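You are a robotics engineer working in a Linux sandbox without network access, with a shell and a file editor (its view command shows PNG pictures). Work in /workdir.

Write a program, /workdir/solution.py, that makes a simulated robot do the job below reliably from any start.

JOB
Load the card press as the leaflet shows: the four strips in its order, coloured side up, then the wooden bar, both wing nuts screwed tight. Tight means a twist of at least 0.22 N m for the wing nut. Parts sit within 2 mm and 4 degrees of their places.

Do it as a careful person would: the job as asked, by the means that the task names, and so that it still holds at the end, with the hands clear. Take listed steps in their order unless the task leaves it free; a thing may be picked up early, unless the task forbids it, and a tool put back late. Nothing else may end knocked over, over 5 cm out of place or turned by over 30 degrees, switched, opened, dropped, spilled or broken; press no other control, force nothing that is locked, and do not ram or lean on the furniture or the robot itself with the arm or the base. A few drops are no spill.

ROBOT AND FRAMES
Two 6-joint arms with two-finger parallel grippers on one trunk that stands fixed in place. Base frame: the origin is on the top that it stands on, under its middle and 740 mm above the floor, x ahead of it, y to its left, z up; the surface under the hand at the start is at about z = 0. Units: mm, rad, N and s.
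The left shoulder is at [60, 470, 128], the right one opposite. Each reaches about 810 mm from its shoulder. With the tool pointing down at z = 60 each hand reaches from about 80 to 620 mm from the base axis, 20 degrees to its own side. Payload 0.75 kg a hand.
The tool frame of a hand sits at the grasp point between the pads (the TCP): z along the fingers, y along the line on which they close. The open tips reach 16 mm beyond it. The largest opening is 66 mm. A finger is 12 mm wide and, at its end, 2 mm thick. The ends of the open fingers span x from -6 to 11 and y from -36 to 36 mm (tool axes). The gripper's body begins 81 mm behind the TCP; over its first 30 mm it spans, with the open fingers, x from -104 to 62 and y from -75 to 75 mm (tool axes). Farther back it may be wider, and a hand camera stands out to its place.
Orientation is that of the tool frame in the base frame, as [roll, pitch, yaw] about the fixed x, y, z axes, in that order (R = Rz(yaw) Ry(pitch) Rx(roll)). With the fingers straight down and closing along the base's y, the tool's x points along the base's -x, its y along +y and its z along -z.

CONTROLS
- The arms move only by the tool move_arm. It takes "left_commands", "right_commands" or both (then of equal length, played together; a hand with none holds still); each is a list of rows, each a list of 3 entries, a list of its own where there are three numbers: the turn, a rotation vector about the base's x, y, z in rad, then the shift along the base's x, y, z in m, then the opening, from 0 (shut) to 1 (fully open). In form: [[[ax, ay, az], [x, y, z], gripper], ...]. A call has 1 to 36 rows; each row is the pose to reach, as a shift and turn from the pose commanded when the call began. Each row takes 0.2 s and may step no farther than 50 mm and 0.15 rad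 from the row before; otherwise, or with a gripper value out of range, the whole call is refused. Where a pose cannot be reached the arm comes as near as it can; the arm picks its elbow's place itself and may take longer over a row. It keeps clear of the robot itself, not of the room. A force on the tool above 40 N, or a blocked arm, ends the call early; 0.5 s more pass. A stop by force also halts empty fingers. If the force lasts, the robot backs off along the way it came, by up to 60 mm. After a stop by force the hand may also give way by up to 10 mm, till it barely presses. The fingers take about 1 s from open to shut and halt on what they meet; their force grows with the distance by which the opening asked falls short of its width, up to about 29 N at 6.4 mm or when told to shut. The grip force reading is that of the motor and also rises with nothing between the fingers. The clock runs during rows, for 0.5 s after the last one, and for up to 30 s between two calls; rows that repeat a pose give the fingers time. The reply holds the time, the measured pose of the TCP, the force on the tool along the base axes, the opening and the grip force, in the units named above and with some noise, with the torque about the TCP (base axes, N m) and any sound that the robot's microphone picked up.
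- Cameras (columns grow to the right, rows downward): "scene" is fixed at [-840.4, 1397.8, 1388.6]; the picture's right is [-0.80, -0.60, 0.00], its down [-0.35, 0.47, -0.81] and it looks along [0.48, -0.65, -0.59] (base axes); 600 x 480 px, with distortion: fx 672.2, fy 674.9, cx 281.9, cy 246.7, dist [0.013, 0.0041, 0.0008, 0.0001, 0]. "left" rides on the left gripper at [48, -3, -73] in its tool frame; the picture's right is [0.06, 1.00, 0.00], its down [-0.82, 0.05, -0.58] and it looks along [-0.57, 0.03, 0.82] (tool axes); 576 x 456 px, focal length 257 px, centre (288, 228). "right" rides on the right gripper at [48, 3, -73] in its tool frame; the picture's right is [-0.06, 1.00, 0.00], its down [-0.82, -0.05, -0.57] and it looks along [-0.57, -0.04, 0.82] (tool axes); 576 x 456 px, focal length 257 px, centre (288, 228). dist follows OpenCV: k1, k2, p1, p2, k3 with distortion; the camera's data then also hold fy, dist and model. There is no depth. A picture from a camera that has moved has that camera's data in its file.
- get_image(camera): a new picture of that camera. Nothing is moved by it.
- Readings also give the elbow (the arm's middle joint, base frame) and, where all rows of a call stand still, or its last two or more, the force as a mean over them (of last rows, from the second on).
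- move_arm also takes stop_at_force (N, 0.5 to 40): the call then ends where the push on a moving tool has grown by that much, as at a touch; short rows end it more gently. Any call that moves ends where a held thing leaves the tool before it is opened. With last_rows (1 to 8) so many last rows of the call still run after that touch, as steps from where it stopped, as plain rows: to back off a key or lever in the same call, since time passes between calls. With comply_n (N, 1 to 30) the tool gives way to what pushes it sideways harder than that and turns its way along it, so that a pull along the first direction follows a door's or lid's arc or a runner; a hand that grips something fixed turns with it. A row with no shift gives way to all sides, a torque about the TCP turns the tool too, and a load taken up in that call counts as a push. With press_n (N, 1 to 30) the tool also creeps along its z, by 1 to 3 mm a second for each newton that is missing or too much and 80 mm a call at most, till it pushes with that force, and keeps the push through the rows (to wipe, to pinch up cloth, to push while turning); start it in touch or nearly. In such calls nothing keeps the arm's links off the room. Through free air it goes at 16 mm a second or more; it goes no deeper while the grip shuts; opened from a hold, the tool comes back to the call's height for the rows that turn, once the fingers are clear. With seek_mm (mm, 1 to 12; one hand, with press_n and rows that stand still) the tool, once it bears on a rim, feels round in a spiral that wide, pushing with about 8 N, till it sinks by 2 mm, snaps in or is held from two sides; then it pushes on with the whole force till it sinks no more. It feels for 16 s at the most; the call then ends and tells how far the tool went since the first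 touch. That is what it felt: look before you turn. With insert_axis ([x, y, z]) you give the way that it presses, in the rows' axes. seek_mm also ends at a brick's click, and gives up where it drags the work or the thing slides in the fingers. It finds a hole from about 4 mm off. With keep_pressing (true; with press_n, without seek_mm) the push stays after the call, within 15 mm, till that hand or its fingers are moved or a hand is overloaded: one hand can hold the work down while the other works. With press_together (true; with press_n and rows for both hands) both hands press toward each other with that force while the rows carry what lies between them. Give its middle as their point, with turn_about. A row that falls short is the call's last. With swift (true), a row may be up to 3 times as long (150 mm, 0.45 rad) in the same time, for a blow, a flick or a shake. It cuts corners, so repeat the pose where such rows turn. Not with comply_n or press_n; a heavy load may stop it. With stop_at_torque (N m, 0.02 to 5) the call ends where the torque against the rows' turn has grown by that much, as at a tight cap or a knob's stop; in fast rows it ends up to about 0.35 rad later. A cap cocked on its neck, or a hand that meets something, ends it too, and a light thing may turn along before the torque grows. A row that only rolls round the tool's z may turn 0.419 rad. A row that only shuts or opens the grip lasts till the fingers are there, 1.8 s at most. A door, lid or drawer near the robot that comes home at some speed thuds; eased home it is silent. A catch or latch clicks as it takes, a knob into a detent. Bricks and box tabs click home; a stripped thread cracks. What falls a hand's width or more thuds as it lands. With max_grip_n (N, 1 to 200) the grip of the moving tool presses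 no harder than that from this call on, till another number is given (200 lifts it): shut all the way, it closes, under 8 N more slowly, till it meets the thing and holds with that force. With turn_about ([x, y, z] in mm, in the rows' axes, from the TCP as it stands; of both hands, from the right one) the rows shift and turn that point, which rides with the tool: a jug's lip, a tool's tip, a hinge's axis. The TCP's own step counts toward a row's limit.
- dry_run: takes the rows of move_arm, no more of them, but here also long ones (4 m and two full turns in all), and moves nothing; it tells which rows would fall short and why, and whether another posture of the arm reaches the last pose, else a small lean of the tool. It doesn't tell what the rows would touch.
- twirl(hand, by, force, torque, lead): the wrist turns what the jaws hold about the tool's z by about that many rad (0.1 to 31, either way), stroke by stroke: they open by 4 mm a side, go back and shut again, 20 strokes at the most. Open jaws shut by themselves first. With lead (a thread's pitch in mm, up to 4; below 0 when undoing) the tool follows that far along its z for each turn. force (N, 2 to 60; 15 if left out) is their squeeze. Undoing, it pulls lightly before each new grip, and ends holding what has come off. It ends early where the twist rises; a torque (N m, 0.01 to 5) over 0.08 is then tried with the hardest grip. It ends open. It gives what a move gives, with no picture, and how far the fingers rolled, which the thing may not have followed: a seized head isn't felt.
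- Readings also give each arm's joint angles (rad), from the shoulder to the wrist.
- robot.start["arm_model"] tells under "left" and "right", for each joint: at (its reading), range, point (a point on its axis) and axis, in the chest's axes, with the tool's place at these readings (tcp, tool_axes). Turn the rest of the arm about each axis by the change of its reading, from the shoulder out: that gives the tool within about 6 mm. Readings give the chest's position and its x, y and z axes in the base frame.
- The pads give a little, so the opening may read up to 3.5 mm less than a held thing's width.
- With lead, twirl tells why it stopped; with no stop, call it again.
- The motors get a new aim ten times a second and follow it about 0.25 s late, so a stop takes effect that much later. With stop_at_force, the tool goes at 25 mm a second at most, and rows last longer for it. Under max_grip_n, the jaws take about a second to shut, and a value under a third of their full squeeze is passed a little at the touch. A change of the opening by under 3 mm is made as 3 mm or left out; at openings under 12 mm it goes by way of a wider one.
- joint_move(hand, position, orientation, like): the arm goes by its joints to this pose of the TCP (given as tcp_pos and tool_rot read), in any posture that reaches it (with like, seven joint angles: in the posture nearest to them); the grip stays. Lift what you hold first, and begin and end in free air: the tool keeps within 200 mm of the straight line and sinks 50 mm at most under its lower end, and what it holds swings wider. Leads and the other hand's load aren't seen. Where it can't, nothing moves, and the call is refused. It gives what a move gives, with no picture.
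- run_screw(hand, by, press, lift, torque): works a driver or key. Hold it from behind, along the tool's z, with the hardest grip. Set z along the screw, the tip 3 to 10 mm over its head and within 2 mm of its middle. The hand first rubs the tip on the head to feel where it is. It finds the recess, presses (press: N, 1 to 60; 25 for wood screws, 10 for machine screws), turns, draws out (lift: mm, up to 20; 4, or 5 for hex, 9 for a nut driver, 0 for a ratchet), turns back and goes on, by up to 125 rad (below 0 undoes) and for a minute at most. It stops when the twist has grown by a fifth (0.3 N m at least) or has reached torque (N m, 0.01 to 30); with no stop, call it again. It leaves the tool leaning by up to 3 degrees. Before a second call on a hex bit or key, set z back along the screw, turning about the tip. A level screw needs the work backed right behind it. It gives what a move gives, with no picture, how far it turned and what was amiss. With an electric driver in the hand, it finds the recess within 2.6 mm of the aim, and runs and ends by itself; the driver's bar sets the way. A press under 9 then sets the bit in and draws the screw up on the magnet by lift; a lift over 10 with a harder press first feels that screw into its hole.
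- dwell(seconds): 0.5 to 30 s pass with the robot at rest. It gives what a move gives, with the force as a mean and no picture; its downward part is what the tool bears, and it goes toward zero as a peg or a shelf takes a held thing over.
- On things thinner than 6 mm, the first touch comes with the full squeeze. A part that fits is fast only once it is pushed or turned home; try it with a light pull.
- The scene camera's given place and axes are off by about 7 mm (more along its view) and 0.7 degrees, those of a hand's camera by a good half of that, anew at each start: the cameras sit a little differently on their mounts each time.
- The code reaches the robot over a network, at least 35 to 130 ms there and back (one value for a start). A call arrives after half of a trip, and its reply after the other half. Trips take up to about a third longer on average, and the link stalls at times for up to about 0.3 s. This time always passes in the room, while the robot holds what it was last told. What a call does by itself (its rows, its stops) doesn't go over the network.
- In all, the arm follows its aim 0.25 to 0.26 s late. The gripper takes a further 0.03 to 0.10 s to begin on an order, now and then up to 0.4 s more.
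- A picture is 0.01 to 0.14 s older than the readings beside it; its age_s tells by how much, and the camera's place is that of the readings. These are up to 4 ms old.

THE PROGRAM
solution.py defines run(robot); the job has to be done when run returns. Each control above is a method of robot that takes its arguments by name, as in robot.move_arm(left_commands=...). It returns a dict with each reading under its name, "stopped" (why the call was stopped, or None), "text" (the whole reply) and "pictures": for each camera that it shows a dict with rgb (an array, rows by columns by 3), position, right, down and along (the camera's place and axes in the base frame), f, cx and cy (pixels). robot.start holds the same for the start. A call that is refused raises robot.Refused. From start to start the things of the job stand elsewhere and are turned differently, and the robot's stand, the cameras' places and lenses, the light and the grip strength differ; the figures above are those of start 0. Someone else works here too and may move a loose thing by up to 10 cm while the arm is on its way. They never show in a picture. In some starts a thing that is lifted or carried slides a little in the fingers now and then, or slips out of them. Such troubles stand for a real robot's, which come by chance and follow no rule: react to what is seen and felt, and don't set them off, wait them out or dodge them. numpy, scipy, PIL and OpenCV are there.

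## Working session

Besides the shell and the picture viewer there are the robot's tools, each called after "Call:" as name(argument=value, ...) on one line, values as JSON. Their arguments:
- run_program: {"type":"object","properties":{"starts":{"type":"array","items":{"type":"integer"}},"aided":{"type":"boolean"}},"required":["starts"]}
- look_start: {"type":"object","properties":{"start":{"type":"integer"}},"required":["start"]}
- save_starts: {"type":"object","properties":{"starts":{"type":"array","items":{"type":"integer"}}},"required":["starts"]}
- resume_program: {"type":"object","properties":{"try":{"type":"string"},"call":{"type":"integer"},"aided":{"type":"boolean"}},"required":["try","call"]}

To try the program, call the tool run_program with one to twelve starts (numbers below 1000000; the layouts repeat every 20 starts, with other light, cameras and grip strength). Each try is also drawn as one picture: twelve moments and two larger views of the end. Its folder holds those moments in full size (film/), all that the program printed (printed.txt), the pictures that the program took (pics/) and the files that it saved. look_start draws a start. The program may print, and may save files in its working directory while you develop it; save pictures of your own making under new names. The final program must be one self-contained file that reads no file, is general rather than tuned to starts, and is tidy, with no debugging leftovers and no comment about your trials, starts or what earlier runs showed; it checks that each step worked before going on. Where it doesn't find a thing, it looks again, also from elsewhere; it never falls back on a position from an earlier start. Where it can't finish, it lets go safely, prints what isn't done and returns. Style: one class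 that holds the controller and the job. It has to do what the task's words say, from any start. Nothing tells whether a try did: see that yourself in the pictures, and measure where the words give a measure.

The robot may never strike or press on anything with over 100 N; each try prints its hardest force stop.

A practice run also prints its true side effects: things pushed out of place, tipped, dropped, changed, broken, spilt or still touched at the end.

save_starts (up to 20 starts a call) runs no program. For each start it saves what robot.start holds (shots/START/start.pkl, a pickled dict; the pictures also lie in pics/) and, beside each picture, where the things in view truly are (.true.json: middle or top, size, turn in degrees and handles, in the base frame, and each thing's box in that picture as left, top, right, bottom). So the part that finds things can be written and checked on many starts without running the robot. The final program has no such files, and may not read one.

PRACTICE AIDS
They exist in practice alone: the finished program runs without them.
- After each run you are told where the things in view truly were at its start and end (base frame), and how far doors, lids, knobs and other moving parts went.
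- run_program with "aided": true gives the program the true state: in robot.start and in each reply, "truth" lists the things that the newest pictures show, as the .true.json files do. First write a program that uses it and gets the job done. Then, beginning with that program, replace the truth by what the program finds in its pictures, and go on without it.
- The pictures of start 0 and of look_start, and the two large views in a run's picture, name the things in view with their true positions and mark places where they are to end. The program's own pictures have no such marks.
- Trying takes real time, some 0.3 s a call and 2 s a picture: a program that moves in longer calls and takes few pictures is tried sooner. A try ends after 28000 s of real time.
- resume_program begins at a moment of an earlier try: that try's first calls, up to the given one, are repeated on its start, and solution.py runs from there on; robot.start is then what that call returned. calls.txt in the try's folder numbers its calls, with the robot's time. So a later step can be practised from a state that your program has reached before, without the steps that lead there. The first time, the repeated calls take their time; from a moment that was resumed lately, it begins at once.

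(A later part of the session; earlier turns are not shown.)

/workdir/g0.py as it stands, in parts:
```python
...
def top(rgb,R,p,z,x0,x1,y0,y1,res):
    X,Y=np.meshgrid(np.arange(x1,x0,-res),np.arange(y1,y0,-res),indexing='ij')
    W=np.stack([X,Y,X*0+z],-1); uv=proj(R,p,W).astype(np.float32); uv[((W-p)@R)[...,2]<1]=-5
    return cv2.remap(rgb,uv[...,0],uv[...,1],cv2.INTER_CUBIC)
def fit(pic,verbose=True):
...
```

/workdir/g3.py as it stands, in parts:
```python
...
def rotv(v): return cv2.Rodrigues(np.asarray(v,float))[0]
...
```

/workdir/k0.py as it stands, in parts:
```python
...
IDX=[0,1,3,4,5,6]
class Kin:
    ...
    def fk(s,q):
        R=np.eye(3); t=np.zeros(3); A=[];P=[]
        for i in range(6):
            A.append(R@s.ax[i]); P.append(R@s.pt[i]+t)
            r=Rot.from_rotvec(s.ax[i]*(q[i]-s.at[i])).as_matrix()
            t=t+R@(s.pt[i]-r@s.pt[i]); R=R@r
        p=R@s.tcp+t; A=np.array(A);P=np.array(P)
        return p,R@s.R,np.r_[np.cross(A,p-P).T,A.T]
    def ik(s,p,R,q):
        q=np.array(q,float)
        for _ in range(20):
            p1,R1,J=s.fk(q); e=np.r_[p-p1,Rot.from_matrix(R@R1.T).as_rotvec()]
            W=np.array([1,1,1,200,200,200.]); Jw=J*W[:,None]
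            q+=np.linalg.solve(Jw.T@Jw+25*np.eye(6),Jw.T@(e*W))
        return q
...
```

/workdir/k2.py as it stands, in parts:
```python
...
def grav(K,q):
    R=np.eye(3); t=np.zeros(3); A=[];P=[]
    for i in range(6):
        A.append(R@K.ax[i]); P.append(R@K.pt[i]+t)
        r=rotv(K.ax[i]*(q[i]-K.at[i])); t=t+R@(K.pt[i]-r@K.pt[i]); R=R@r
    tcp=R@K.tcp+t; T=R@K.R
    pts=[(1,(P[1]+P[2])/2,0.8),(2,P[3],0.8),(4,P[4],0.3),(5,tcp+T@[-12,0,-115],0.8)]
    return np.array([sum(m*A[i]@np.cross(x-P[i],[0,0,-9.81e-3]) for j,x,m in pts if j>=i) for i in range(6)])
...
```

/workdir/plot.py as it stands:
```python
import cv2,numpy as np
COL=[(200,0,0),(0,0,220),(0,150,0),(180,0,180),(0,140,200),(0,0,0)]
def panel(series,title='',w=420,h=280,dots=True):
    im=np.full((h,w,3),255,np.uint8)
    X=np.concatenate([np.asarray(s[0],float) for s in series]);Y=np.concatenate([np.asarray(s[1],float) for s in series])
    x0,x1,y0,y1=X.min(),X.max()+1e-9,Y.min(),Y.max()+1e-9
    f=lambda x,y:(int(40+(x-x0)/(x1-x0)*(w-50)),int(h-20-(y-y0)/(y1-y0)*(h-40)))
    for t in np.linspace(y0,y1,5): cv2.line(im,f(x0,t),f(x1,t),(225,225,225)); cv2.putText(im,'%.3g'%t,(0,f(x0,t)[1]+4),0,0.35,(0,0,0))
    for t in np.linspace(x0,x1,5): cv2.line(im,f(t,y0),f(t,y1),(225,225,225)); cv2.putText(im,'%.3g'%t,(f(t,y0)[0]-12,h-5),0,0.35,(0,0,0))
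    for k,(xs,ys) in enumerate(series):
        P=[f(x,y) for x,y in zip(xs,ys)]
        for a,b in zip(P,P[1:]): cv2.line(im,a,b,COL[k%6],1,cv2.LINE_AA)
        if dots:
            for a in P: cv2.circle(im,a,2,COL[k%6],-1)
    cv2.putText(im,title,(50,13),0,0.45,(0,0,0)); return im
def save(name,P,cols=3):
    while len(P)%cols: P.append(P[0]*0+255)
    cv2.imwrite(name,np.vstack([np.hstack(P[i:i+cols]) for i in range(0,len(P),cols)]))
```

View /workdir/v/hyst.png

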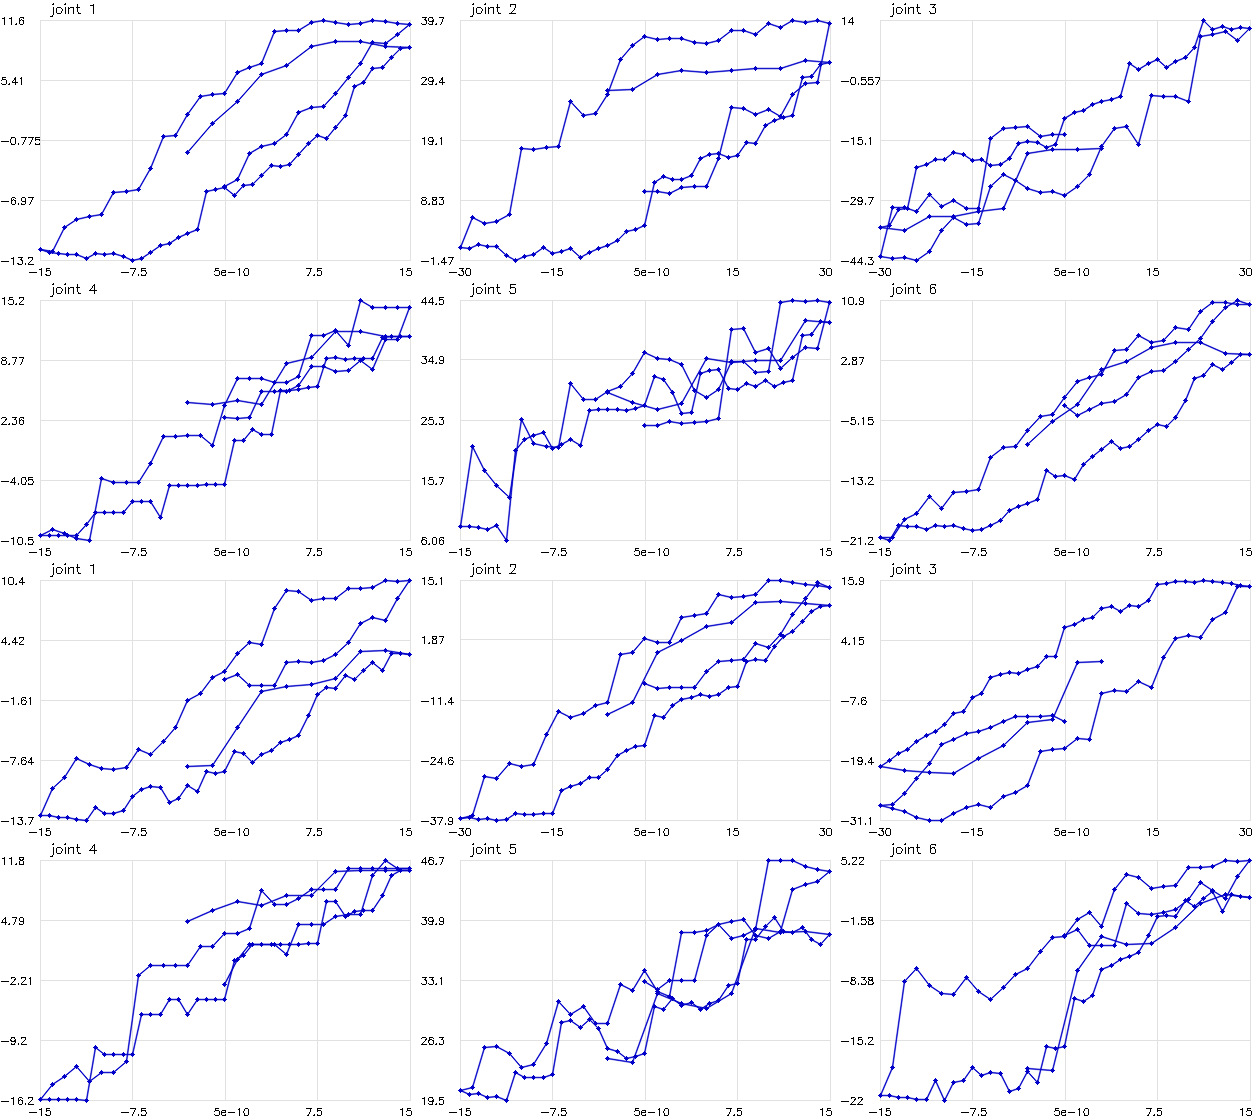

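```bash
cd /workdir; python - <<'EOF'
import pickle,numpy as np,sys
from plot import *
from k0 import *
st,out=pickle.load(open('/workdir/runs/006_start12/log.pkl','rb'))
K=Kin(st['arm_model']['left'],np.array([0,0,128.]))
qc=np.array([o[0] for o in out]);q=np.array([np.array(o[2]['left_joint angles'])[IDX] for o in out]); n=len(out)//2
E=[]
for o,qq in zip(out,q):
    p,R,_=K.fk(qq); E.append(np.r_[o[2]['left_tcp_pos']-p,1000*Rot.from_matrix(Rot.from_euler('xyz',o[2]['left_tool_rot']).as_matrix()@R.T).as_rotvec()])
E=np.array(E); print(E[:n].mean(0).round(2),E[:n].std(0).round(2),E[n:].std(0).round(2))
for i in range(20,60): print((qc[i]*1000).round(0),q[i],out[i][2]['left_tcp_pos'],out[i][2]['left_tool_rot'],out[i][2]['left_wrist_force'])
P=[]
for a in (slice(0,n),slice(n,None)):
  for i in range(6):
    P.append(panel([((qc[a,i]-qc[a,i][0])*1000,(q[a,i]-qc[a,i][0])*1000)],'joint %d'%(i+1)))
save('/workdir/v/hyst.png',P)
EOF
```

```text
[-0.06  0.08  0.    0.12 -0.14 -0.06] [0.3  0.23 0.34 0.97 0.83 1.15] [0.2  0.24 0.27 1.03 0.98 0.99]
[1004.  595.  968.   10. 1589. -568.] [ 1.005  0.614  0.951  0.009  1.613 -0.571] [334.2, 34.6, 141.0] [-3.114, -0.024, 1.566] [1.9, -2.4, 0.4]
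[1003.  593.  970.    9. 1588. -569.] [ 1.005  0.614  0.951  0.012  1.614 -0.571] [333.5, 34.9, 141.1] [-3.112, -0.024, 1.566] [1.1, -1.4, 0.5]
[1002.  591.  972.    8. 1587. -570.] [ 1.005  0.614  0.951  0.012  1.614 -0.572] [333.5, 34.9, 141.2] [-3.112, -0.025, 1.564] [1.0, -1.8, 1.0]
[1001.  589.  974.    7. 1586. -571.] [ 1.005  0.614  0.951  0.012  1.614 -0.572] [333.6, 35.0, 141.2] [-3.112, -0.025, 1.564] [0.4, -2.1, 0.5]
[1000.  587.  976.    6. 1585. -572.] [ 1.005  0.613  0.958  0.007  1.611 -0.572] [334.2, 36.5, 139.3] [-3.114, -0.03, 1.566] [2.8, -3.4, 1.4]
[ 999.  585.  978.    5. 1584. -573.] [ 1.005  0.613  0.96   0.007  1.611 -0.572] [334.1, 36.8, 138.8] [-3.114, -0.031, 1.564] [2.5, -4.2, 1.3]
[ 998.  583.  980.    4. 1583. -574.] [ 1.004  0.613  0.96   0.007  1.613 -0.574] [334.2, 36.8, 139.1] [-3.114, -0.031, 1.564] [1.4, -0.9, 0.7]
[ 997.  581.  982.    3. 1582. -575.] [ 1.002  0.613  0.96   0.007  1.614 -0.576] [335.3, 38.0, 139.4] [-3.112, -0.033, 1.564] [1.7, -1.4, -0.3]
[ 996.  579.  984.    2. 1581. -576.] [ 1.     0.613  0.96   0.007  1.614 -0.578] [335.5, 38.1, 139.6] [-3.112, -0.033, 1.564] [2.1, -2.3, -0.5]
[ 995.  577.  986.    1. 1580. -577.] [ 1.     0.613  0.96   0.007  1.614 -0.578] [335.7, 38.3, 139.7] [-3.112, -0.033, 1.564] [1.3, -2.2, -0.6]
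[ 994.  575.  988.   -0. 1579. -578.] [ 0.997  0.611  0.96   0.003  1.614 -0.581] [337.1, 39.2, 139.7] [-3.114, -0.035, 1.564] [2.8, -2.8, -0.3]
[ 993.  573.  990.   -1. 1578. -579.] [ 0.997  0.611  0.963  0.     1.611 -0.583] [338.0, 39.5, 139.8] [-3.119, -0.035, 1.562] [3.0, -4.4, -0.1]
[ 992.  571.  992.   -2. 1577. -580.] [ 0.997  0.609  0.963  0.     1.611 -0.583] [337.8, 39.6, 140.2] [-3.119, -0.033, 1.562] [2.4, -4.7, 0.6]
[ 991.  569.  994.   -3. 1576. -581.] [ 0.995  0.602  0.969  0.     1.611 -0.585] [337.9, 41.2, 141.3] [-3.119, -0.033, 1.562] [2.8, -5.2, 0.5]
[ 990.  567.  996.   -4. 1575. -582.] [ 0.993  0.6    0.972  0.     1.611 -0.586] [338.5, 42.4, 141.6] [-3.119, -0.033, 1.562] [3.7, -4.7, 0.5]
[ 989.  565.  998.   -5. 1574. -583.] [ 0.993  0.6    0.972  0.     1.611 -0.586] [338.5, 42.5, 141.7] [-3.119, -0.033, 1.562] [2.7, -4.9, 0.1]
[ 988.  563. 1000.   -6. 1573. -584.] [ 0.99   0.6    0.972 -0.002  1.611 -0.59 ] [340.6, 43.4, 141.8] [-3.121, -0.035, 1.564] [2.1, -3.8, -0.5]
[ 987.  561. 1002.   -7. 1572. -585.] [ 0.988  0.595  0.981 -0.005  1.602 -0.592] [341.6, 44.6, 142.2] [-3.126, -0.031, 1.562] [3.1, -4.9, 0.8]
[ 986.  559. 1004.   -8. 1571. -586.] [ 0.988  0.595  0.981 -0.005  1.602 -0.592] [341.7, 44.7, 142.3] [-3.126, -0.031, 1.562] [1.1, -5.4, -0.1]
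[ 985.  557. 1006.   -9. 1570. -587.] [ 0.988  0.593  0.981 -0.005  1.602 -0.592] [341.7, 44.8, 142.5] [-3.126, -0.031, 1.562] [1.9, -2.9, 1.1]
[ 984.  555. 1008.  -10. 1569. -588.] [ 0.986  0.593  0.981 -0.005  1.606 -0.593] [342.3, 45.8, 142.8] [-3.124, -0.033, 1.562] [0.9, -2.8, 0.4]
[ 983.  553. 1010.  -11. 1568. -589.] [ 0.984  0.581  0.998 -0.012  1.59  -0.593] [343.0, 47.3, 143.9] [-3.134, -0.03, 1.564] [1.6, -3.0, -0.2]
[ 982.  551. 1012.  -12. 1567. -590.] [ 0.984  0.581  0.998 -0.01   1.595 -0.595] [342.8, 47.8, 144.3] [-3.133, -0.031, 1.562] [1.3, -1.9, -1.1]
[ 981.  549. 1014.  -13. 1566. -591.] [ 0.984  0.581  0.998 -0.01   1.597 -0.595] [342.7, 48.5, 144.3] [-3.131, -0.033, 1.562] [0.0, -0.8, -1.1]
[ 980.  547. 1016.  -14. 1565. -592.] [ 0.983  0.581  0.997 -0.01   1.6   -0.597] [343.5, 49.4, 144.4] [-3.129, -0.035, 1.562] [0.2, -0.8, -0.4]
[ 979.  545. 1018.  -15. 1564. -593.] [ 0.981  0.576  0.998 -0.01   1.588 -0.599] [344.6, 47.9, 146.1] [-3.138, -0.023, 1.562] [3.2, -4.4, 1.0]
[ 979.  547. 1016.  -15. 1565. -592.] [ 0.981  0.576  0.998 -0.01   1.588 -0.599] [344.7, 48.0, 146.1] [-3.138, -0.023, 1.562] [2.0, -4.4, -0.3]
[ 980.  548. 1015.  -14. 1566. -591.] [ 0.981  0.576  1.    -0.01   1.587 -0.599] [344.8, 47.9, 145.9] [-3.138, -0.023, 1.564] [2.3, -4.9, 1.0]
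[ 981.  550. 1013.  -13. 1567. -591.] [ 0.981  0.576  1.    -0.01   1.587 -0.599] [344.8, 48.0, 145.9] [-3.138, -0.023, 1.564] [2.2, -4.9, 0.7]
[ 982.  551. 1012.  -12. 1567. -590.] [ 0.981  0.576  1.    -0.01   1.587 -0.599] [344.8, 48.0, 146.1] [-3.138, -0.023, 1.564] [1.3, -1.0, 0.1]
[ 982.  553. 1010.  -12. 1568. -589.] [ 0.981  0.574  1.    -0.01   1.587 -0.599] [344.8, 48.0, 146.2] [-3.138, -0.021, 1.564] [1.3, -0.7, -0.6]
[ 983.  554. 1009.  -11. 1569. -588.] [ 0.981  0.576  0.993 -0.007  1.602 -0.599] [343.5, 49.0, 148.6] [-3.133, -0.026, 1.564] [-0.8, 2.2, -0.4]
[ 984.  556. 1007.  -10. 1570. -588.] [ 0.981  0.574  0.991 -0.007  1.602 -0.599] [343.6, 48.9, 149.0] [-3.133, -0.026, 1.564] [-1.1, 2.7, -0.2]
[ 985.  557. 1006.   -9. 1570. -587.] [ 0.981  0.574  0.991 -0.007  1.602 -0.599] [343.6, 48.8, 149.1] [-3.133, -0.026, 1.564] [-1.3, 1.3, -1.0]
[ 985.  559. 1004.   -9. 1571. -586.] [ 0.981  0.574  0.991 -0.007  1.602 -0.599] [343.9, 48.7, 149.0] [-3.133, -0.026, 1.564] [-0.7, 1.1, -0.2]
[ 986.  560. 1003.   -8. 1572. -585.] [ 0.981  0.574  0.991 -0.007  1.602 -0.599] [343.9, 48.6, 149.0] [-3.133, -0.024, 1.564] [-1.0, 2.4, -0.4]
[ 987.  562. 1001.   -7. 1573. -585.] [ 0.981  0.574  0.991 -0.007  1.602 -0.599] [343.9, 48.5, 149.1] [-3.133, -0.024, 1.564] [-0.1, 1.7, -0.3]
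[ 988.  563. 1000.   -6. 1573. -584.] [ 0.981  0.574  0.99  -0.007  1.6   -0.597] [343.7, 48.2, 149.2] [-3.133, -0.024, 1.564] [0.0, 2.2, -1.5]
[ 988.  565.  998.   -6. 1574. -583.] [ 0.983  0.574  0.99  -0.007  1.6   -0.597] [343.6, 48.3, 149.6] [-3.135, -0.024, 1.564] [-0.9, 2.0, -0.8]
[ 989.  566.  997.   -5. 1575. -582.] [ 0.983  0.576  0.983 -0.005  1.606 -0.595] [343.2, 47.5, 151.5] [-3.133, -0.021, 1.565] [-2.1, 3.3, -2.0]
```

View /workdir/v/hyst.png

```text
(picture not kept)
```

```bash
cd /workdir; python - <<'EOF'
from k2 import *
import glob
for run in ['runs/005_start12','runs/005_start17','runs/005_start3']:
    st,log=pickle.load(open(run+'/log.pkl','rb'))
    for h in('left','right'):
        K=Kin(st['arm_model'][h],np.array([0,0,128.])); G=[];D=[];S=[];prev=None
        for e in log:
            if e[0]=='pic' or e[1]!=h: continue
            q=np.array(e[3][h+'_joint angles'])[IDX]; qc=K.ik(*e[2],q)
            if prev is not None: G.append(grav(K,q)); D.append(q-qc); S.append(np.sign(qc-prev))
            prev=qc
        G,D,S=map(np.array,(G,D,S)); s=''
        for i in range(6):
            A=np.c_[G[:,i],S[:,i],np.ones(len(G))] if i in(1,2) else np.c_[G[:,i],S[:,i]]
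            c=np.linalg.lstsq(A,D[:,i]*1000,rcond=1e-4)[0]; s+=' j%d %s r%.1f'%(i+1,c.round(1),(D[:,i]*1000-A@c).std())
        print(run[-2:],h[0],s)
print(G.mean(0),G.std(0))
p=[e for e in log if e[0]=='pic'][0][2]; print({k:v for k,v in p.items() if k!='rgb'})
EOF
```

```text
12 l  j1 [ 0.  -3.2] r3.6 j2 [ 1.8 -8.  -5.9] r5.6 j3 [-11.2  -4.1  43.8] r6.4 j4 [11.5 -3.3] r3.4 j5 [17.9 -0.2] r5.6 j6 [-4.3 -3.1] r7.2
12 r  j1 [ 0.  -3.4] r2.9 j2 [  4.9 -11.3 -25.2] r6.8 j3 [-14.9  -7.3  54.8] r5.8 j4 [14.4 -1.5] r3.0 j5 [-62.4  -8.9] r10.3 j6 [323.8  -6.5] r5.7
17 l  j1 [ 0. -6.] r3.3 j2 [ 1.2 -7.9  0.9] r4.9 j3 [-0.5 -6.3 -9.9] r4.2 j4 [16.3 -2.9] r2.9 j5 [-43.3  -5.8] r5.4 j6 [137.3  -4.3] r6.6
17 r  j1 [ 0.  -4.5] r2.7 j2 [  7.3 -11.4 -53.5] r5.6 j3 [-14.5  -4.6  53.8] r7.9 j4 [25.  -1.9] r3.3 j5 [-51.6  -4.7] r8.5 j6 [337.6  -7. ] r6.2
t3 l  j1 [ 0.  -4.8] r2.9 j2 [ 1.9 -7.2 -2.7] r7.8 j3 [-3.3 -4.2 -3.1] r8.1 j4 [18.1 -1.7] r3.1 j5 [15.6  1.7] r4.8 j6 [31.  -4.3] r8.4
t3 r  j1 [ 0.  -4.5] r2.9 j2 [  3.7 -10.8 -20.3] r6.0 j3 [-7.2 -9.5 27.2] r5.5 j4 [15.  -1.1] r3.2 j5 [-62.6  -8.9] r9.6 j6 [322.3  -6.7] r5.0
[ 0.          7.48165432  4.55220579  0.03322727 -0.03935374 -0.00172314] [0.         1.5692282  0.3232658  0.09834862 0.12253545 0.00948901]
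{'position': array([255.7, 111.2, 270.3]), 'right': array([-0.0479,  0.9986,  0.0253]), 'down': array([0.8293, 0.0257, 0.5582]), 'along': array([ 0.5567,  0.0478, -0.8293]), 'f': 256.9, 'cx': 288.0, 'cy': 228.0, 'age_s': 0.114}
```

```bash
cd /workdir; cat > k3.py <<'EOF'
from k2 import *
def feats(K,q):
    R=np.eye(3); t=np.zeros(3); A=[];P=[]
    for i in range(6):
        A.append(R@K.ax[i]); P.append(R@K.pt[i]+t)
        r=rotv(K.ax[i]*(q[i]-K.at[i])); t=t+R@(K.pt[i]-r@K.pt[i]); R=R@r
    T=R@K.R; z=np.array([0,0,-1.]); A=np.array(A)
    V=[(P[2]-P[1])/300,(P[4]-P[2])/300,T[:,2],T[:,0]]
    return np.array([[a@np.cross(v,z) for v in V] for a in A])
for run in ['runs/005_start12','runs/005_start17','runs/005_start3']:
    st,log=pickle.load(open(run+'/log.pkl','rb'))
    for h in('left','right'):
        K=Kin(st['arm_model'][h],np.array([0,0,128.])); G=[];D=[];S=[];prev=None
        for e in log:
            if e[0]=='pic' or e[1]!=h: continue
            q=np.array(e[3][h+'_joint angles'])[IDX]; qc=K.ik(*e[2],q)
            if prev is not None: G.append(feats(K,q)); D.append(q-qc); S.append(np.sign(qc-prev))
            prev=qc
        G,D,S=map(np.array,(G,D,S)); s=''
        for i,f in enumerate([[],[0,1,2,3],[1,2,3],[2,3],[2,3],[3]]):
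            A=np.c_[G[:,i][:,f],S[:,i],np.ones(len(G))]
            if i in(1,2): A=A[:,:-1]
            c=np.linalg.lstsq(A,D[:,i]*1000,rcond=1e-4)[0]; s+=' j%d %s r%.1f'%(i+1,c.round(0),(D[:,i]*1000-A@c).std())
        print(run[-2:],h[0],s)
EOF
python k3.py
```

```text
12 l  j1 [-3.  0.] r3.6 j2 [11.  4. 12. -1. -7.] r5.4 j3 [-9. -2.  1. -4.] r6.5 j4 [12.  3. -2.  1.] r2.6 j5 [15. -1.  0. 25.] r5.6 j6 [-1. -4. -4.] r7.2
12 r  j1 [-3.  0.] r2.9 j2 [ 29.  -0.   5.  -1. -11.] r7.5 j3 [-14.  -3.   0.  -6.] r6.6 j4 [19.  0. -1. -1.] r2.7 j5 [12. -1. -2. 26.] r4.2 j6 [-16.  -6.  -8.] r5.5
17 l  j1 [-6.  1.] r3.3 j2 [ 9.  8. 13. -0. -7.] r4.5 j3 [-13.   1.  -1.  -7.] r4.2 j4 [14.  1. -3. -2.] r2.5 j5 [ 2.  2. -2. 24.] r3.4 j6 [-13.  -4.   2.] r6.6
17 r  j1 [-5.  1.] r2.7 j2 [ 54. -21.  22.   0. -11.] r6.6 j3 [-16.  -8.  -4.  -3.] r8.3 j4 [23. -0. -1. -0.] r3.0 j5 [10.  2. -2. 34.] r4.4 j6 [-29.  -7.  -9.] r6.2
t3 l  j1 [-5.  2.] r2.9 j2 [13.  8. 18.  1. -7.] r7.4 j3 [-20.   0.  -1.  -4.] r8.1 j4 [12. -1. -2. -1.] r3.1 j5 [10.  0.  1. 30.] r4.6 j6 [-3. -4. -2.] r8.4
t3 r  j1 [-5.  1.] r2.9 j2 [ 21.  -1.   2.   1. -10.] r6.6 j3 [-6.  5. -1. -9.] r5.7 j4 [13. -1. -1.  0.] r3.1 j5 [ 5. -1. -2. 23.] r4.1 j6 [-17.  -7.  -8.] r4.8
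```

```bash
cd /workdir; mkdir -p src; cat > src/a_math.py <<'EOF'
"""Loads the card press: four strips in the leaflet's order, the bar, two wing nuts.

All work is done in the press's frame (origin under its middle, y along it, z up from the
table). Each arm calibrates itself on the printed grid of the board. Units: mm, rad, N, s.
"""
from types import SimpleNamespace

import cv2
import numpy as np
from scipy import ndimage
from scipy.spatial.transform import Rotation

X, Y, Z = np.eye(3)
JOINTS = [0, 1, 3, 4, 5, 6]

BOARD_TOP = 8.0
BOARD_X, BOARD_Y = (-170.0, 130.0), (-350.0, 350.0)
GRID = 20.0
BLOCK_TOP = 36.0
STUD_Y, STUD_TOP, STUD_RADIUS = 80.0, 77.0, 4.0
STRIP = np.array([50.0, 190.0, 3.0])
BAR = np.array([42.0, 200.0, 18.0])
FINGER_TIP = 16.0
FULL_OPENING = 66.0


# ---------------------------------------------------------------- frames

def turn(vector):
    return cv2.Rodrigues(np.asarray(vector, float))[0]


def frame(rotation=np.eye(3), place=(0, 0, 0)):
    pose = np.eye(4)
    pose[:3, :3], pose[:3, 3] = rotation, place
    return pose


def squared(matrix):
    """The rotation nearest to a rounded matrix."""
    left, _, right = np.linalg.svd(matrix)
    return left @ right


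def inverse(pose):
    return frame(pose[:3, :3].T, -pose[:3, :3].T @ pose[:3, 3])


def carry(pose, points):
    return np.asarray(points, float) @ pose[:3, :3].T + pose[:3, 3]


def offset(start, end):
    """Turn and shift from one pose to another, along the outer axes."""
    spin = Rotation.from_matrix(end[:3, :3] @ start[:3, :3].T).as_rotvec()
    return np.r_[spin, end[:3, 3] - start[:3, 3]]


def nudged(pose, step):
    return frame(turn(step[:3]) @ pose[:3, :3], pose[:3, 3] + step[3:])


def shifted(pose, shift):
    return frame(pose[:3, :3], pose[:3, 3] + shift)


def downward(place, yaw, lean=0.0):
    """Fingers down, the camera on the side opposite to yaw; lean tips the hand off that side."""
    return frame(turn(yaw * Z) @ np.diag([-1.0, 1, -1]) @ turn(lean * Y), place)


def spread(angle, length):
    return np.diag([np.radians(angle) ** 2] * 3 + [length ** 2] * 3)


def unit(vectors):
    return vectors / np.maximum(np.linalg.norm(vectors, axis=-1, keepdims=True), 1e-12)


def wrapped(angle):
    return (angle + np.pi) % (2 * np.pi) - np.pi


# ---------------------------------------------------------------- arm kinematics

def chain(arm, joints):
    """The tool's pose as the robot reads it, with each joint's axis and a point on it."""
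    link, axes, points = np.eye(4), [], []
    for axis, point, angle in zip(arm.axes, arm.points, joints - arm.zero):
        axes.append(link[:3, :3] @ axis)
        points.append(carry(link, point))
        rotation = turn(axis * angle)
        link = link @ frame(rotation, point - rotation @ point)
    return link @ arm.tool, np.array(axes), np.array(points)


def jacobian(place, axes, points):
    return np.r_[axes.T, np.cross(axes, place - points).T]


def solve_joints(arm, pose, joints):
    """Joint angles near the given ones for a read pose, and the distance that is left."""
    scale = np.array([200.0] * 3 + [1.0] * 3)
    for _ in range(40):
        tool, axes, points = chain(arm, joints)
        miss = offset(tool, pose) * scale
        if np.abs(miss).max() < 0.01:
            break
        slope = jacobian(tool[:3, 3], axes, points) * scale[:, None]
        step = np.linalg.solve(slope.T @ slope + 25 * np.eye(6), slope.T @ miss)
        joints = joints + step / max(1.0, np.abs(step).max() / 0.5)
    return joints, np.linalg.norm(miss)


def read_joints(arm, reply):
    """Joint angles from the rounded readings, refined by the tool's pose."""
    joints = np.array(reply[arm.name + "_joint angles"])[JOINTS]
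    pose = frame(Rotation.from_euler("xyz", reply[arm.name + "_tool_rot"]).as_matrix(),
                 reply[arm.name + "_tcp_pos"])
    tool, axes, points = chain(arm, joints)
    scale = np.array([1500.0] * 3 + [10.0] * 3)
    slope = jacobian(tool[:3, 3], axes, points) * scale[:, None]
    return joints + np.linalg.solve(slope.T @ slope + 1500.0 ** 2 * np.eye(6),
                                    slope.T @ (offset(tool, pose) * scale))


def footing(arm):
    """From the arm's read frame to the press's. arm.errors holds, three numbers each, the
    foot's turn and shift, then six joint offsets, then the camera's turn and shift."""
    rotation = turn(arm.errors[:3])
    return frame(rotation, arm.points[0] - rotation @ arm.points[0] + arm.errors[3:6])


def true_tool(arm, joints):
    return footing(arm) @ chain(arm, joints + arm.errors[6:12])[0]


def true_mount(arm):
    return nudged(arm.mount, arm.errors[12:])


def true_camera(arm, joints):
    """The camera's pose in the press's frame, and how it depends on the arm's errors."""
    foot = footing(arm)
    tool, axes, points = chain(arm, joints + arm.errors[6:12])
    tool = foot @ tool
    camera = tool @ true_mount(arm)
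    place = camera[:3, 3]
    slope = np.zeros((6, 18))
    slope[:, :3] = jacobian(place, np.eye(3), carry(foot, arm.points[0]))
    slope[3:, 3:6] = np.eye(3)
    slope[:, 6:12] = jacobian(place, axes @ foot[:3, :3].T, carry(foot, points))
    slope[:3, 12:15] = slope[3:, 15:] = tool[:3, :3]
    return camera, slope


def calibrate(arm):
    """Fits the arm's errors to all the camera poses that were measured on the grid."""
    prior = np.diag(1 / np.r_[0.004, 0.004, 0.03, 100, 100, 2, [0.03] * 6, [0.008] * 3, [3] * 3] ** 2)
    for _ in range(3):
        normal, pull = prior.copy(), prior @ (arm.guess - arm.errors)
        for joints, seen, weight in arm.fixes:
            camera, slope = true_camera(arm, joints)
            miss = offset(camera, seen)
            weight = weight / (1 + miss @ weight @ miss / 30)
            normal += slope.T @ weight @ slope
            pull += slope.T @ weight @ miss
        arm.errors = arm.errors + np.linalg.solve(normal, pull)
    arm.doubt = np.linalg.inv(normal)


def weight_sag(arm, joints):
    """How far the joints come to rest off their aims, on average."""
    tool, axes, points = chain(arm, joints)
    levers = np.array([(points[2] - points[1]) / 300, (points[4] - points[2]) / 300, tool[:3, 2]])
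    upper, fore, hand = (axes @ np.cross(Z, levers).T).T
    return np.array([0, 20 * upper[1] + 3 * fore[1] + 10 * hand[1], -13 * fore[2], 15 * hand[3],
                     9 * hand[4] + 27, 0]) / 1000

EOF
cat > src/b_grid.py <<'EOF'

# ---------------------------------------------------------------- pictures

def project(view, points):
    local = (np.asarray(points, float) - view.pose[:3, 3]) @ view.pose[:3, :3]
    return view.focal * local[..., :2] / np.maximum(local[..., 2:], 1e-3) + view.centre


def sight(view, pixels):
    """Rays through pixels, in the camera's axes."""
    flat = (np.asarray(pixels, float) - view.centre) / view.focal
    return np.concatenate([flat, np.ones_like(flat[..., :1])], -1)


def on_level(view, pixels, height):
    rays = sight(view, pixels) @ view.pose[:3, :3].T
    reach = (height - view.pose[2, 3]) / np.minimum(rays[..., 2:], -1e-3)
    return view.pose[:3, 3] + rays * reach


def sample(image, pixels):
    """The image's values at an array of pixel places (zero outside)."""
    shape = pixels.shape[:-1]
    flat = np.clip(pixels.reshape(-1, 2), -9, 9999).astype(np.float32)
    flat = np.concatenate([flat, np.zeros((-len(flat) % 256, 2), np.float32)]).reshape(-1, 256, 2)
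    values = cv2.remap(image, flat, None, cv2.INTER_LINEAR)
    return values.reshape(-1, *image.shape[2:])[:int(np.prod(shape))].reshape(shape + image.shape[2:])


def grid_marks(view):
    """Points on thin light lines over a grey ground: their pixels and directions."""
    grey = cv2.GaussianBlur(np.log(view.rgb.astype(np.float32).mean(2) + 12), (0, 0), 0.9)
    gx, gy = (cv2.Sobel(grey, -1, *order, scale=1 / 8) for order in ((1, 0), (0, 1)))
    gxx, gxy, gyy = (cv2.Sobel(grey, -1, *order, scale=1 / 4) for order in ((2, 0), (1, 1), (0, 2)))
    crest = np.maximum(-(gxx + gyy), 0)
    cos2, sin2, size = (cv2.GaussianBlur(part * crest, (0, 0), 1.5)
                        for part in ((gxx - gyy) / 2, gxy, np.hypot((gxx - gyy) / 2, gxy)))
    angle = np.arctan2(sin2, cos2) / 2
    nx, ny = -np.sin(angle), np.cos(angle)
    bend = -(gxx * nx * nx + 2 * gxy * nx * ny + gyy * ny * ny)
    aside = (gx * nx + gy * ny) / np.maximum(bend, 1e-9)
    soft = cv2.GaussianBlur(view.rgb, (0, 0), 2).astype(np.float32)
    ground = ((soft[..., 0] - soft[..., 2] < 0.22 * soft.mean(2)) & (soft.mean(2) > 45)
              & (np.ptp(soft, axis=2) < 0.45 * soft.max(2)))
    found = ((np.abs(aside) * np.maximum(np.abs(nx), np.abs(ny)) <= 0.5) & (bend > 0.005)
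             & (cv2.erode(ground.astype(np.uint8), np.ones((5, 5))) > 0)
             & (np.hypot(cos2, sin2) > 0.6 * size)
             & (cv2.GaussianBlur(np.hypot(gx, gy), (0, 0), 1.5) < 0.02 + bend))
    found[:3] = found[-3:] = found[:, :3] = found[:, -3:] = False
    _, labels, stats, _ = cv2.connectedComponentsWithStats(found.astype(np.uint8))
    found &= stats[labels, cv2.CC_STAT_AREA] >= 6
    rows, columns = np.nonzero(found)
    return (np.c_[columns + (aside * nx)[found], rows + (aside * ny)[found]],
            np.c_[ny[found], -nx[found]])


def grid_family(rays, directions, rotation):
    """For each mark, the axis that is constant along its line: 0 for x, 1 for y."""
    along = np.c_[directions, np.zeros(len(rays))] @ rotation.T
    along -= rays * along[:, 2:] / np.minimum(rays[:, 2:], -1e-3)
    return (np.abs(along[:, 0]) > np.abs(along[:, 1])).astype(int)


def rough_on_grid(view, pixels, directions):
    """The camera's pose from the grid alone, up to whole cells."""
    rotation, place = view.pose[:3, :3], view.pose[:3, 3]
    local = sight(view, pixels)
    steep = unit(local @ rotation.T)[:, 2] < -0.4
    pixels, directions, local = pixels[steep], directions[steep], local[steep]
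    drawn = np.zeros(view.rgb.shape[:2], np.uint8)
    drawn[tuple(np.round(pixels[:, ::-1]).astype(int).T)] = 255
    lines = cv2.HoughLinesP(drawn, 1, np.pi / 360, 22, minLineLength=35, maxLineGap=8)
    if lines is None:
        return view.pose
    lines = lines.reshape(-1, 2, 2).astype(float)
    normals = unit(np.cross(sight(view, lines[:, 0]), sight(view, lines[:, 1])))
    lengths = np.linalg.norm(lines[:, 0] - lines[:, 1], axis=1)
    for width in (0.1, 0.1, 0.06, 0.04, 0.03, 0.02, 0.015, 0.015):
        turned = normals @ rotation.T
        axes = np.eye(3)[np.abs(turned[:, :2]).argmin(1)]
        miss, slope = (turned * axes).sum(1), np.cross(turned, axes)
        weights = (lengths / 50) ** 2 / (1 + (miss / width) ** 2) ** 2
        rotation = turn(-np.linalg.solve(slope.T @ (slope * weights[:, None]) + 0.05 * np.eye(3),
                                         slope.T @ (weights * miss))) @ rotation
    rays = local @ rotation.T
    family = grid_family(rays, directions, rotation)
    across = rays[np.arange(len(rays)), family] / -rays[:, 2]
    heights = place[2] - BOARD_TOP + np.arange(-20, 20, 0.5)
    waves = np.array([np.exp(2j * np.pi / GRID * heights[:, None] * across[family == axis]).sum(1)
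                      for axis in (0, 1)])
    best = np.abs(waves).sum(0).argmax()
    spot = GRID / 2 - np.angle(waves[:, best]) * GRID / (2 * np.pi)
    spot += np.round((place[:2] - spot) / GRID) * GRID
    return frame(rotation, np.r_[spot, heights[best] + BOARD_TOP])


def fit_on_grid(view, pixels, directions, start, doubt):
    """Refines a camera pose on the grid's lines.

    Returns the pose, what the picture alone tells of it (an inverse covariance), and
    whether the lines agree with it."""
    local, each = sight(view, pixels), np.arange(len(pixels))
    pose, prior = start, np.linalg.inv(doubt)
    for step in range(14):
        rotation, place = pose[:3, :3], pose[:3, 3]
        rays = local @ rotation.T
        family = grid_family(rays, directions, rotation)
        spots = place + rays * (BOARD_TOP - place[2]) / np.minimum(rays[:, 2:], -1e-3)
        spots[each, family] = np.floor(spots[each, family] / GRID) * GRID + GRID / 2
        lines = np.eye(3)[1 - family]
        normals = np.cross(lines, spots - place)
        seen = normals @ rotation
        scale = view.focal / np.hypot(seen[:, 0], seen[:, 1])
        miss = (seen * local).sum(1) * scale
        slope = np.c_[np.cross(rays, normals), np.cross(lines, rays)] * scale[:, None]
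        gap = GRID * np.abs(slope[each, 3 + family])
        usable = ((rays[:, 2] < -0.25) & (gap > 5) & on_board(spots, -8)
                  & (np.abs((seen[:, :2] * directions).sum(1)) * scale < 0.2 * view.focal)
                  & ((np.abs(spots[:, 0]) > 52) | (np.abs(spots[:, 1]) > 127)))
        width = np.sqrt(((slope @ doubt) * slope).sum(1) * 0.4 ** step + 0.3 ** 2)
        weights = 0.1 * usable * (width < 0.3 * gap) / (1 + (miss / (2 * width)) ** 2) ** 2 / width ** 2
        told = slope.T @ (slope * weights[:, None])
        pose = nudged(pose, -np.linalg.solve(told + prior,
                                             slope.T @ (weights * miss) + prior @ offset(start, pose)))
    good = usable & (np.abs(miss) < 0.6)
    agrees = good.sum() > 0.7 * usable.sum() and np.bincount(family[good], minlength=2).min() > 60
    return pose, told, agrees


def on_board(points, margin=0.0):
    x, y = points[..., 0], points[..., 1]
    return ((x > BOARD_X[0] - margin) & (x < BOARD_X[1] + margin)
            & (y > BOARD_Y[0] - margin) & (y < BOARD_Y[1] + margin))

EOF
python - <<'EOF'
import cv2,numpy as np,pickle,sys
sys.path.insert(0,'/workdir')
from g0 import *
st,P,out=pickle.load(open('/workdir/runs/005_start12/fit.pkl','rb'))
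ims=[]
for k in (0,33):
    h,pic,rd,R,p,C,n,fr=out[k]
    print(h,p)
    for z in (8,36):
        ims.append(top(pic['rgb'],R,p,z,-80,80,-160,160,0.4))
cv2.imwrite('/workdir/v/t.png',np.vstack([np.hstack(ims[:2]),np.hstack(ims[2:])])[...,::-1])
EOF
```

```text
left [-92.66598251 110.9538687  270.20605517]
right [ -80.31682804 -127.23798822  276.36383554]
```

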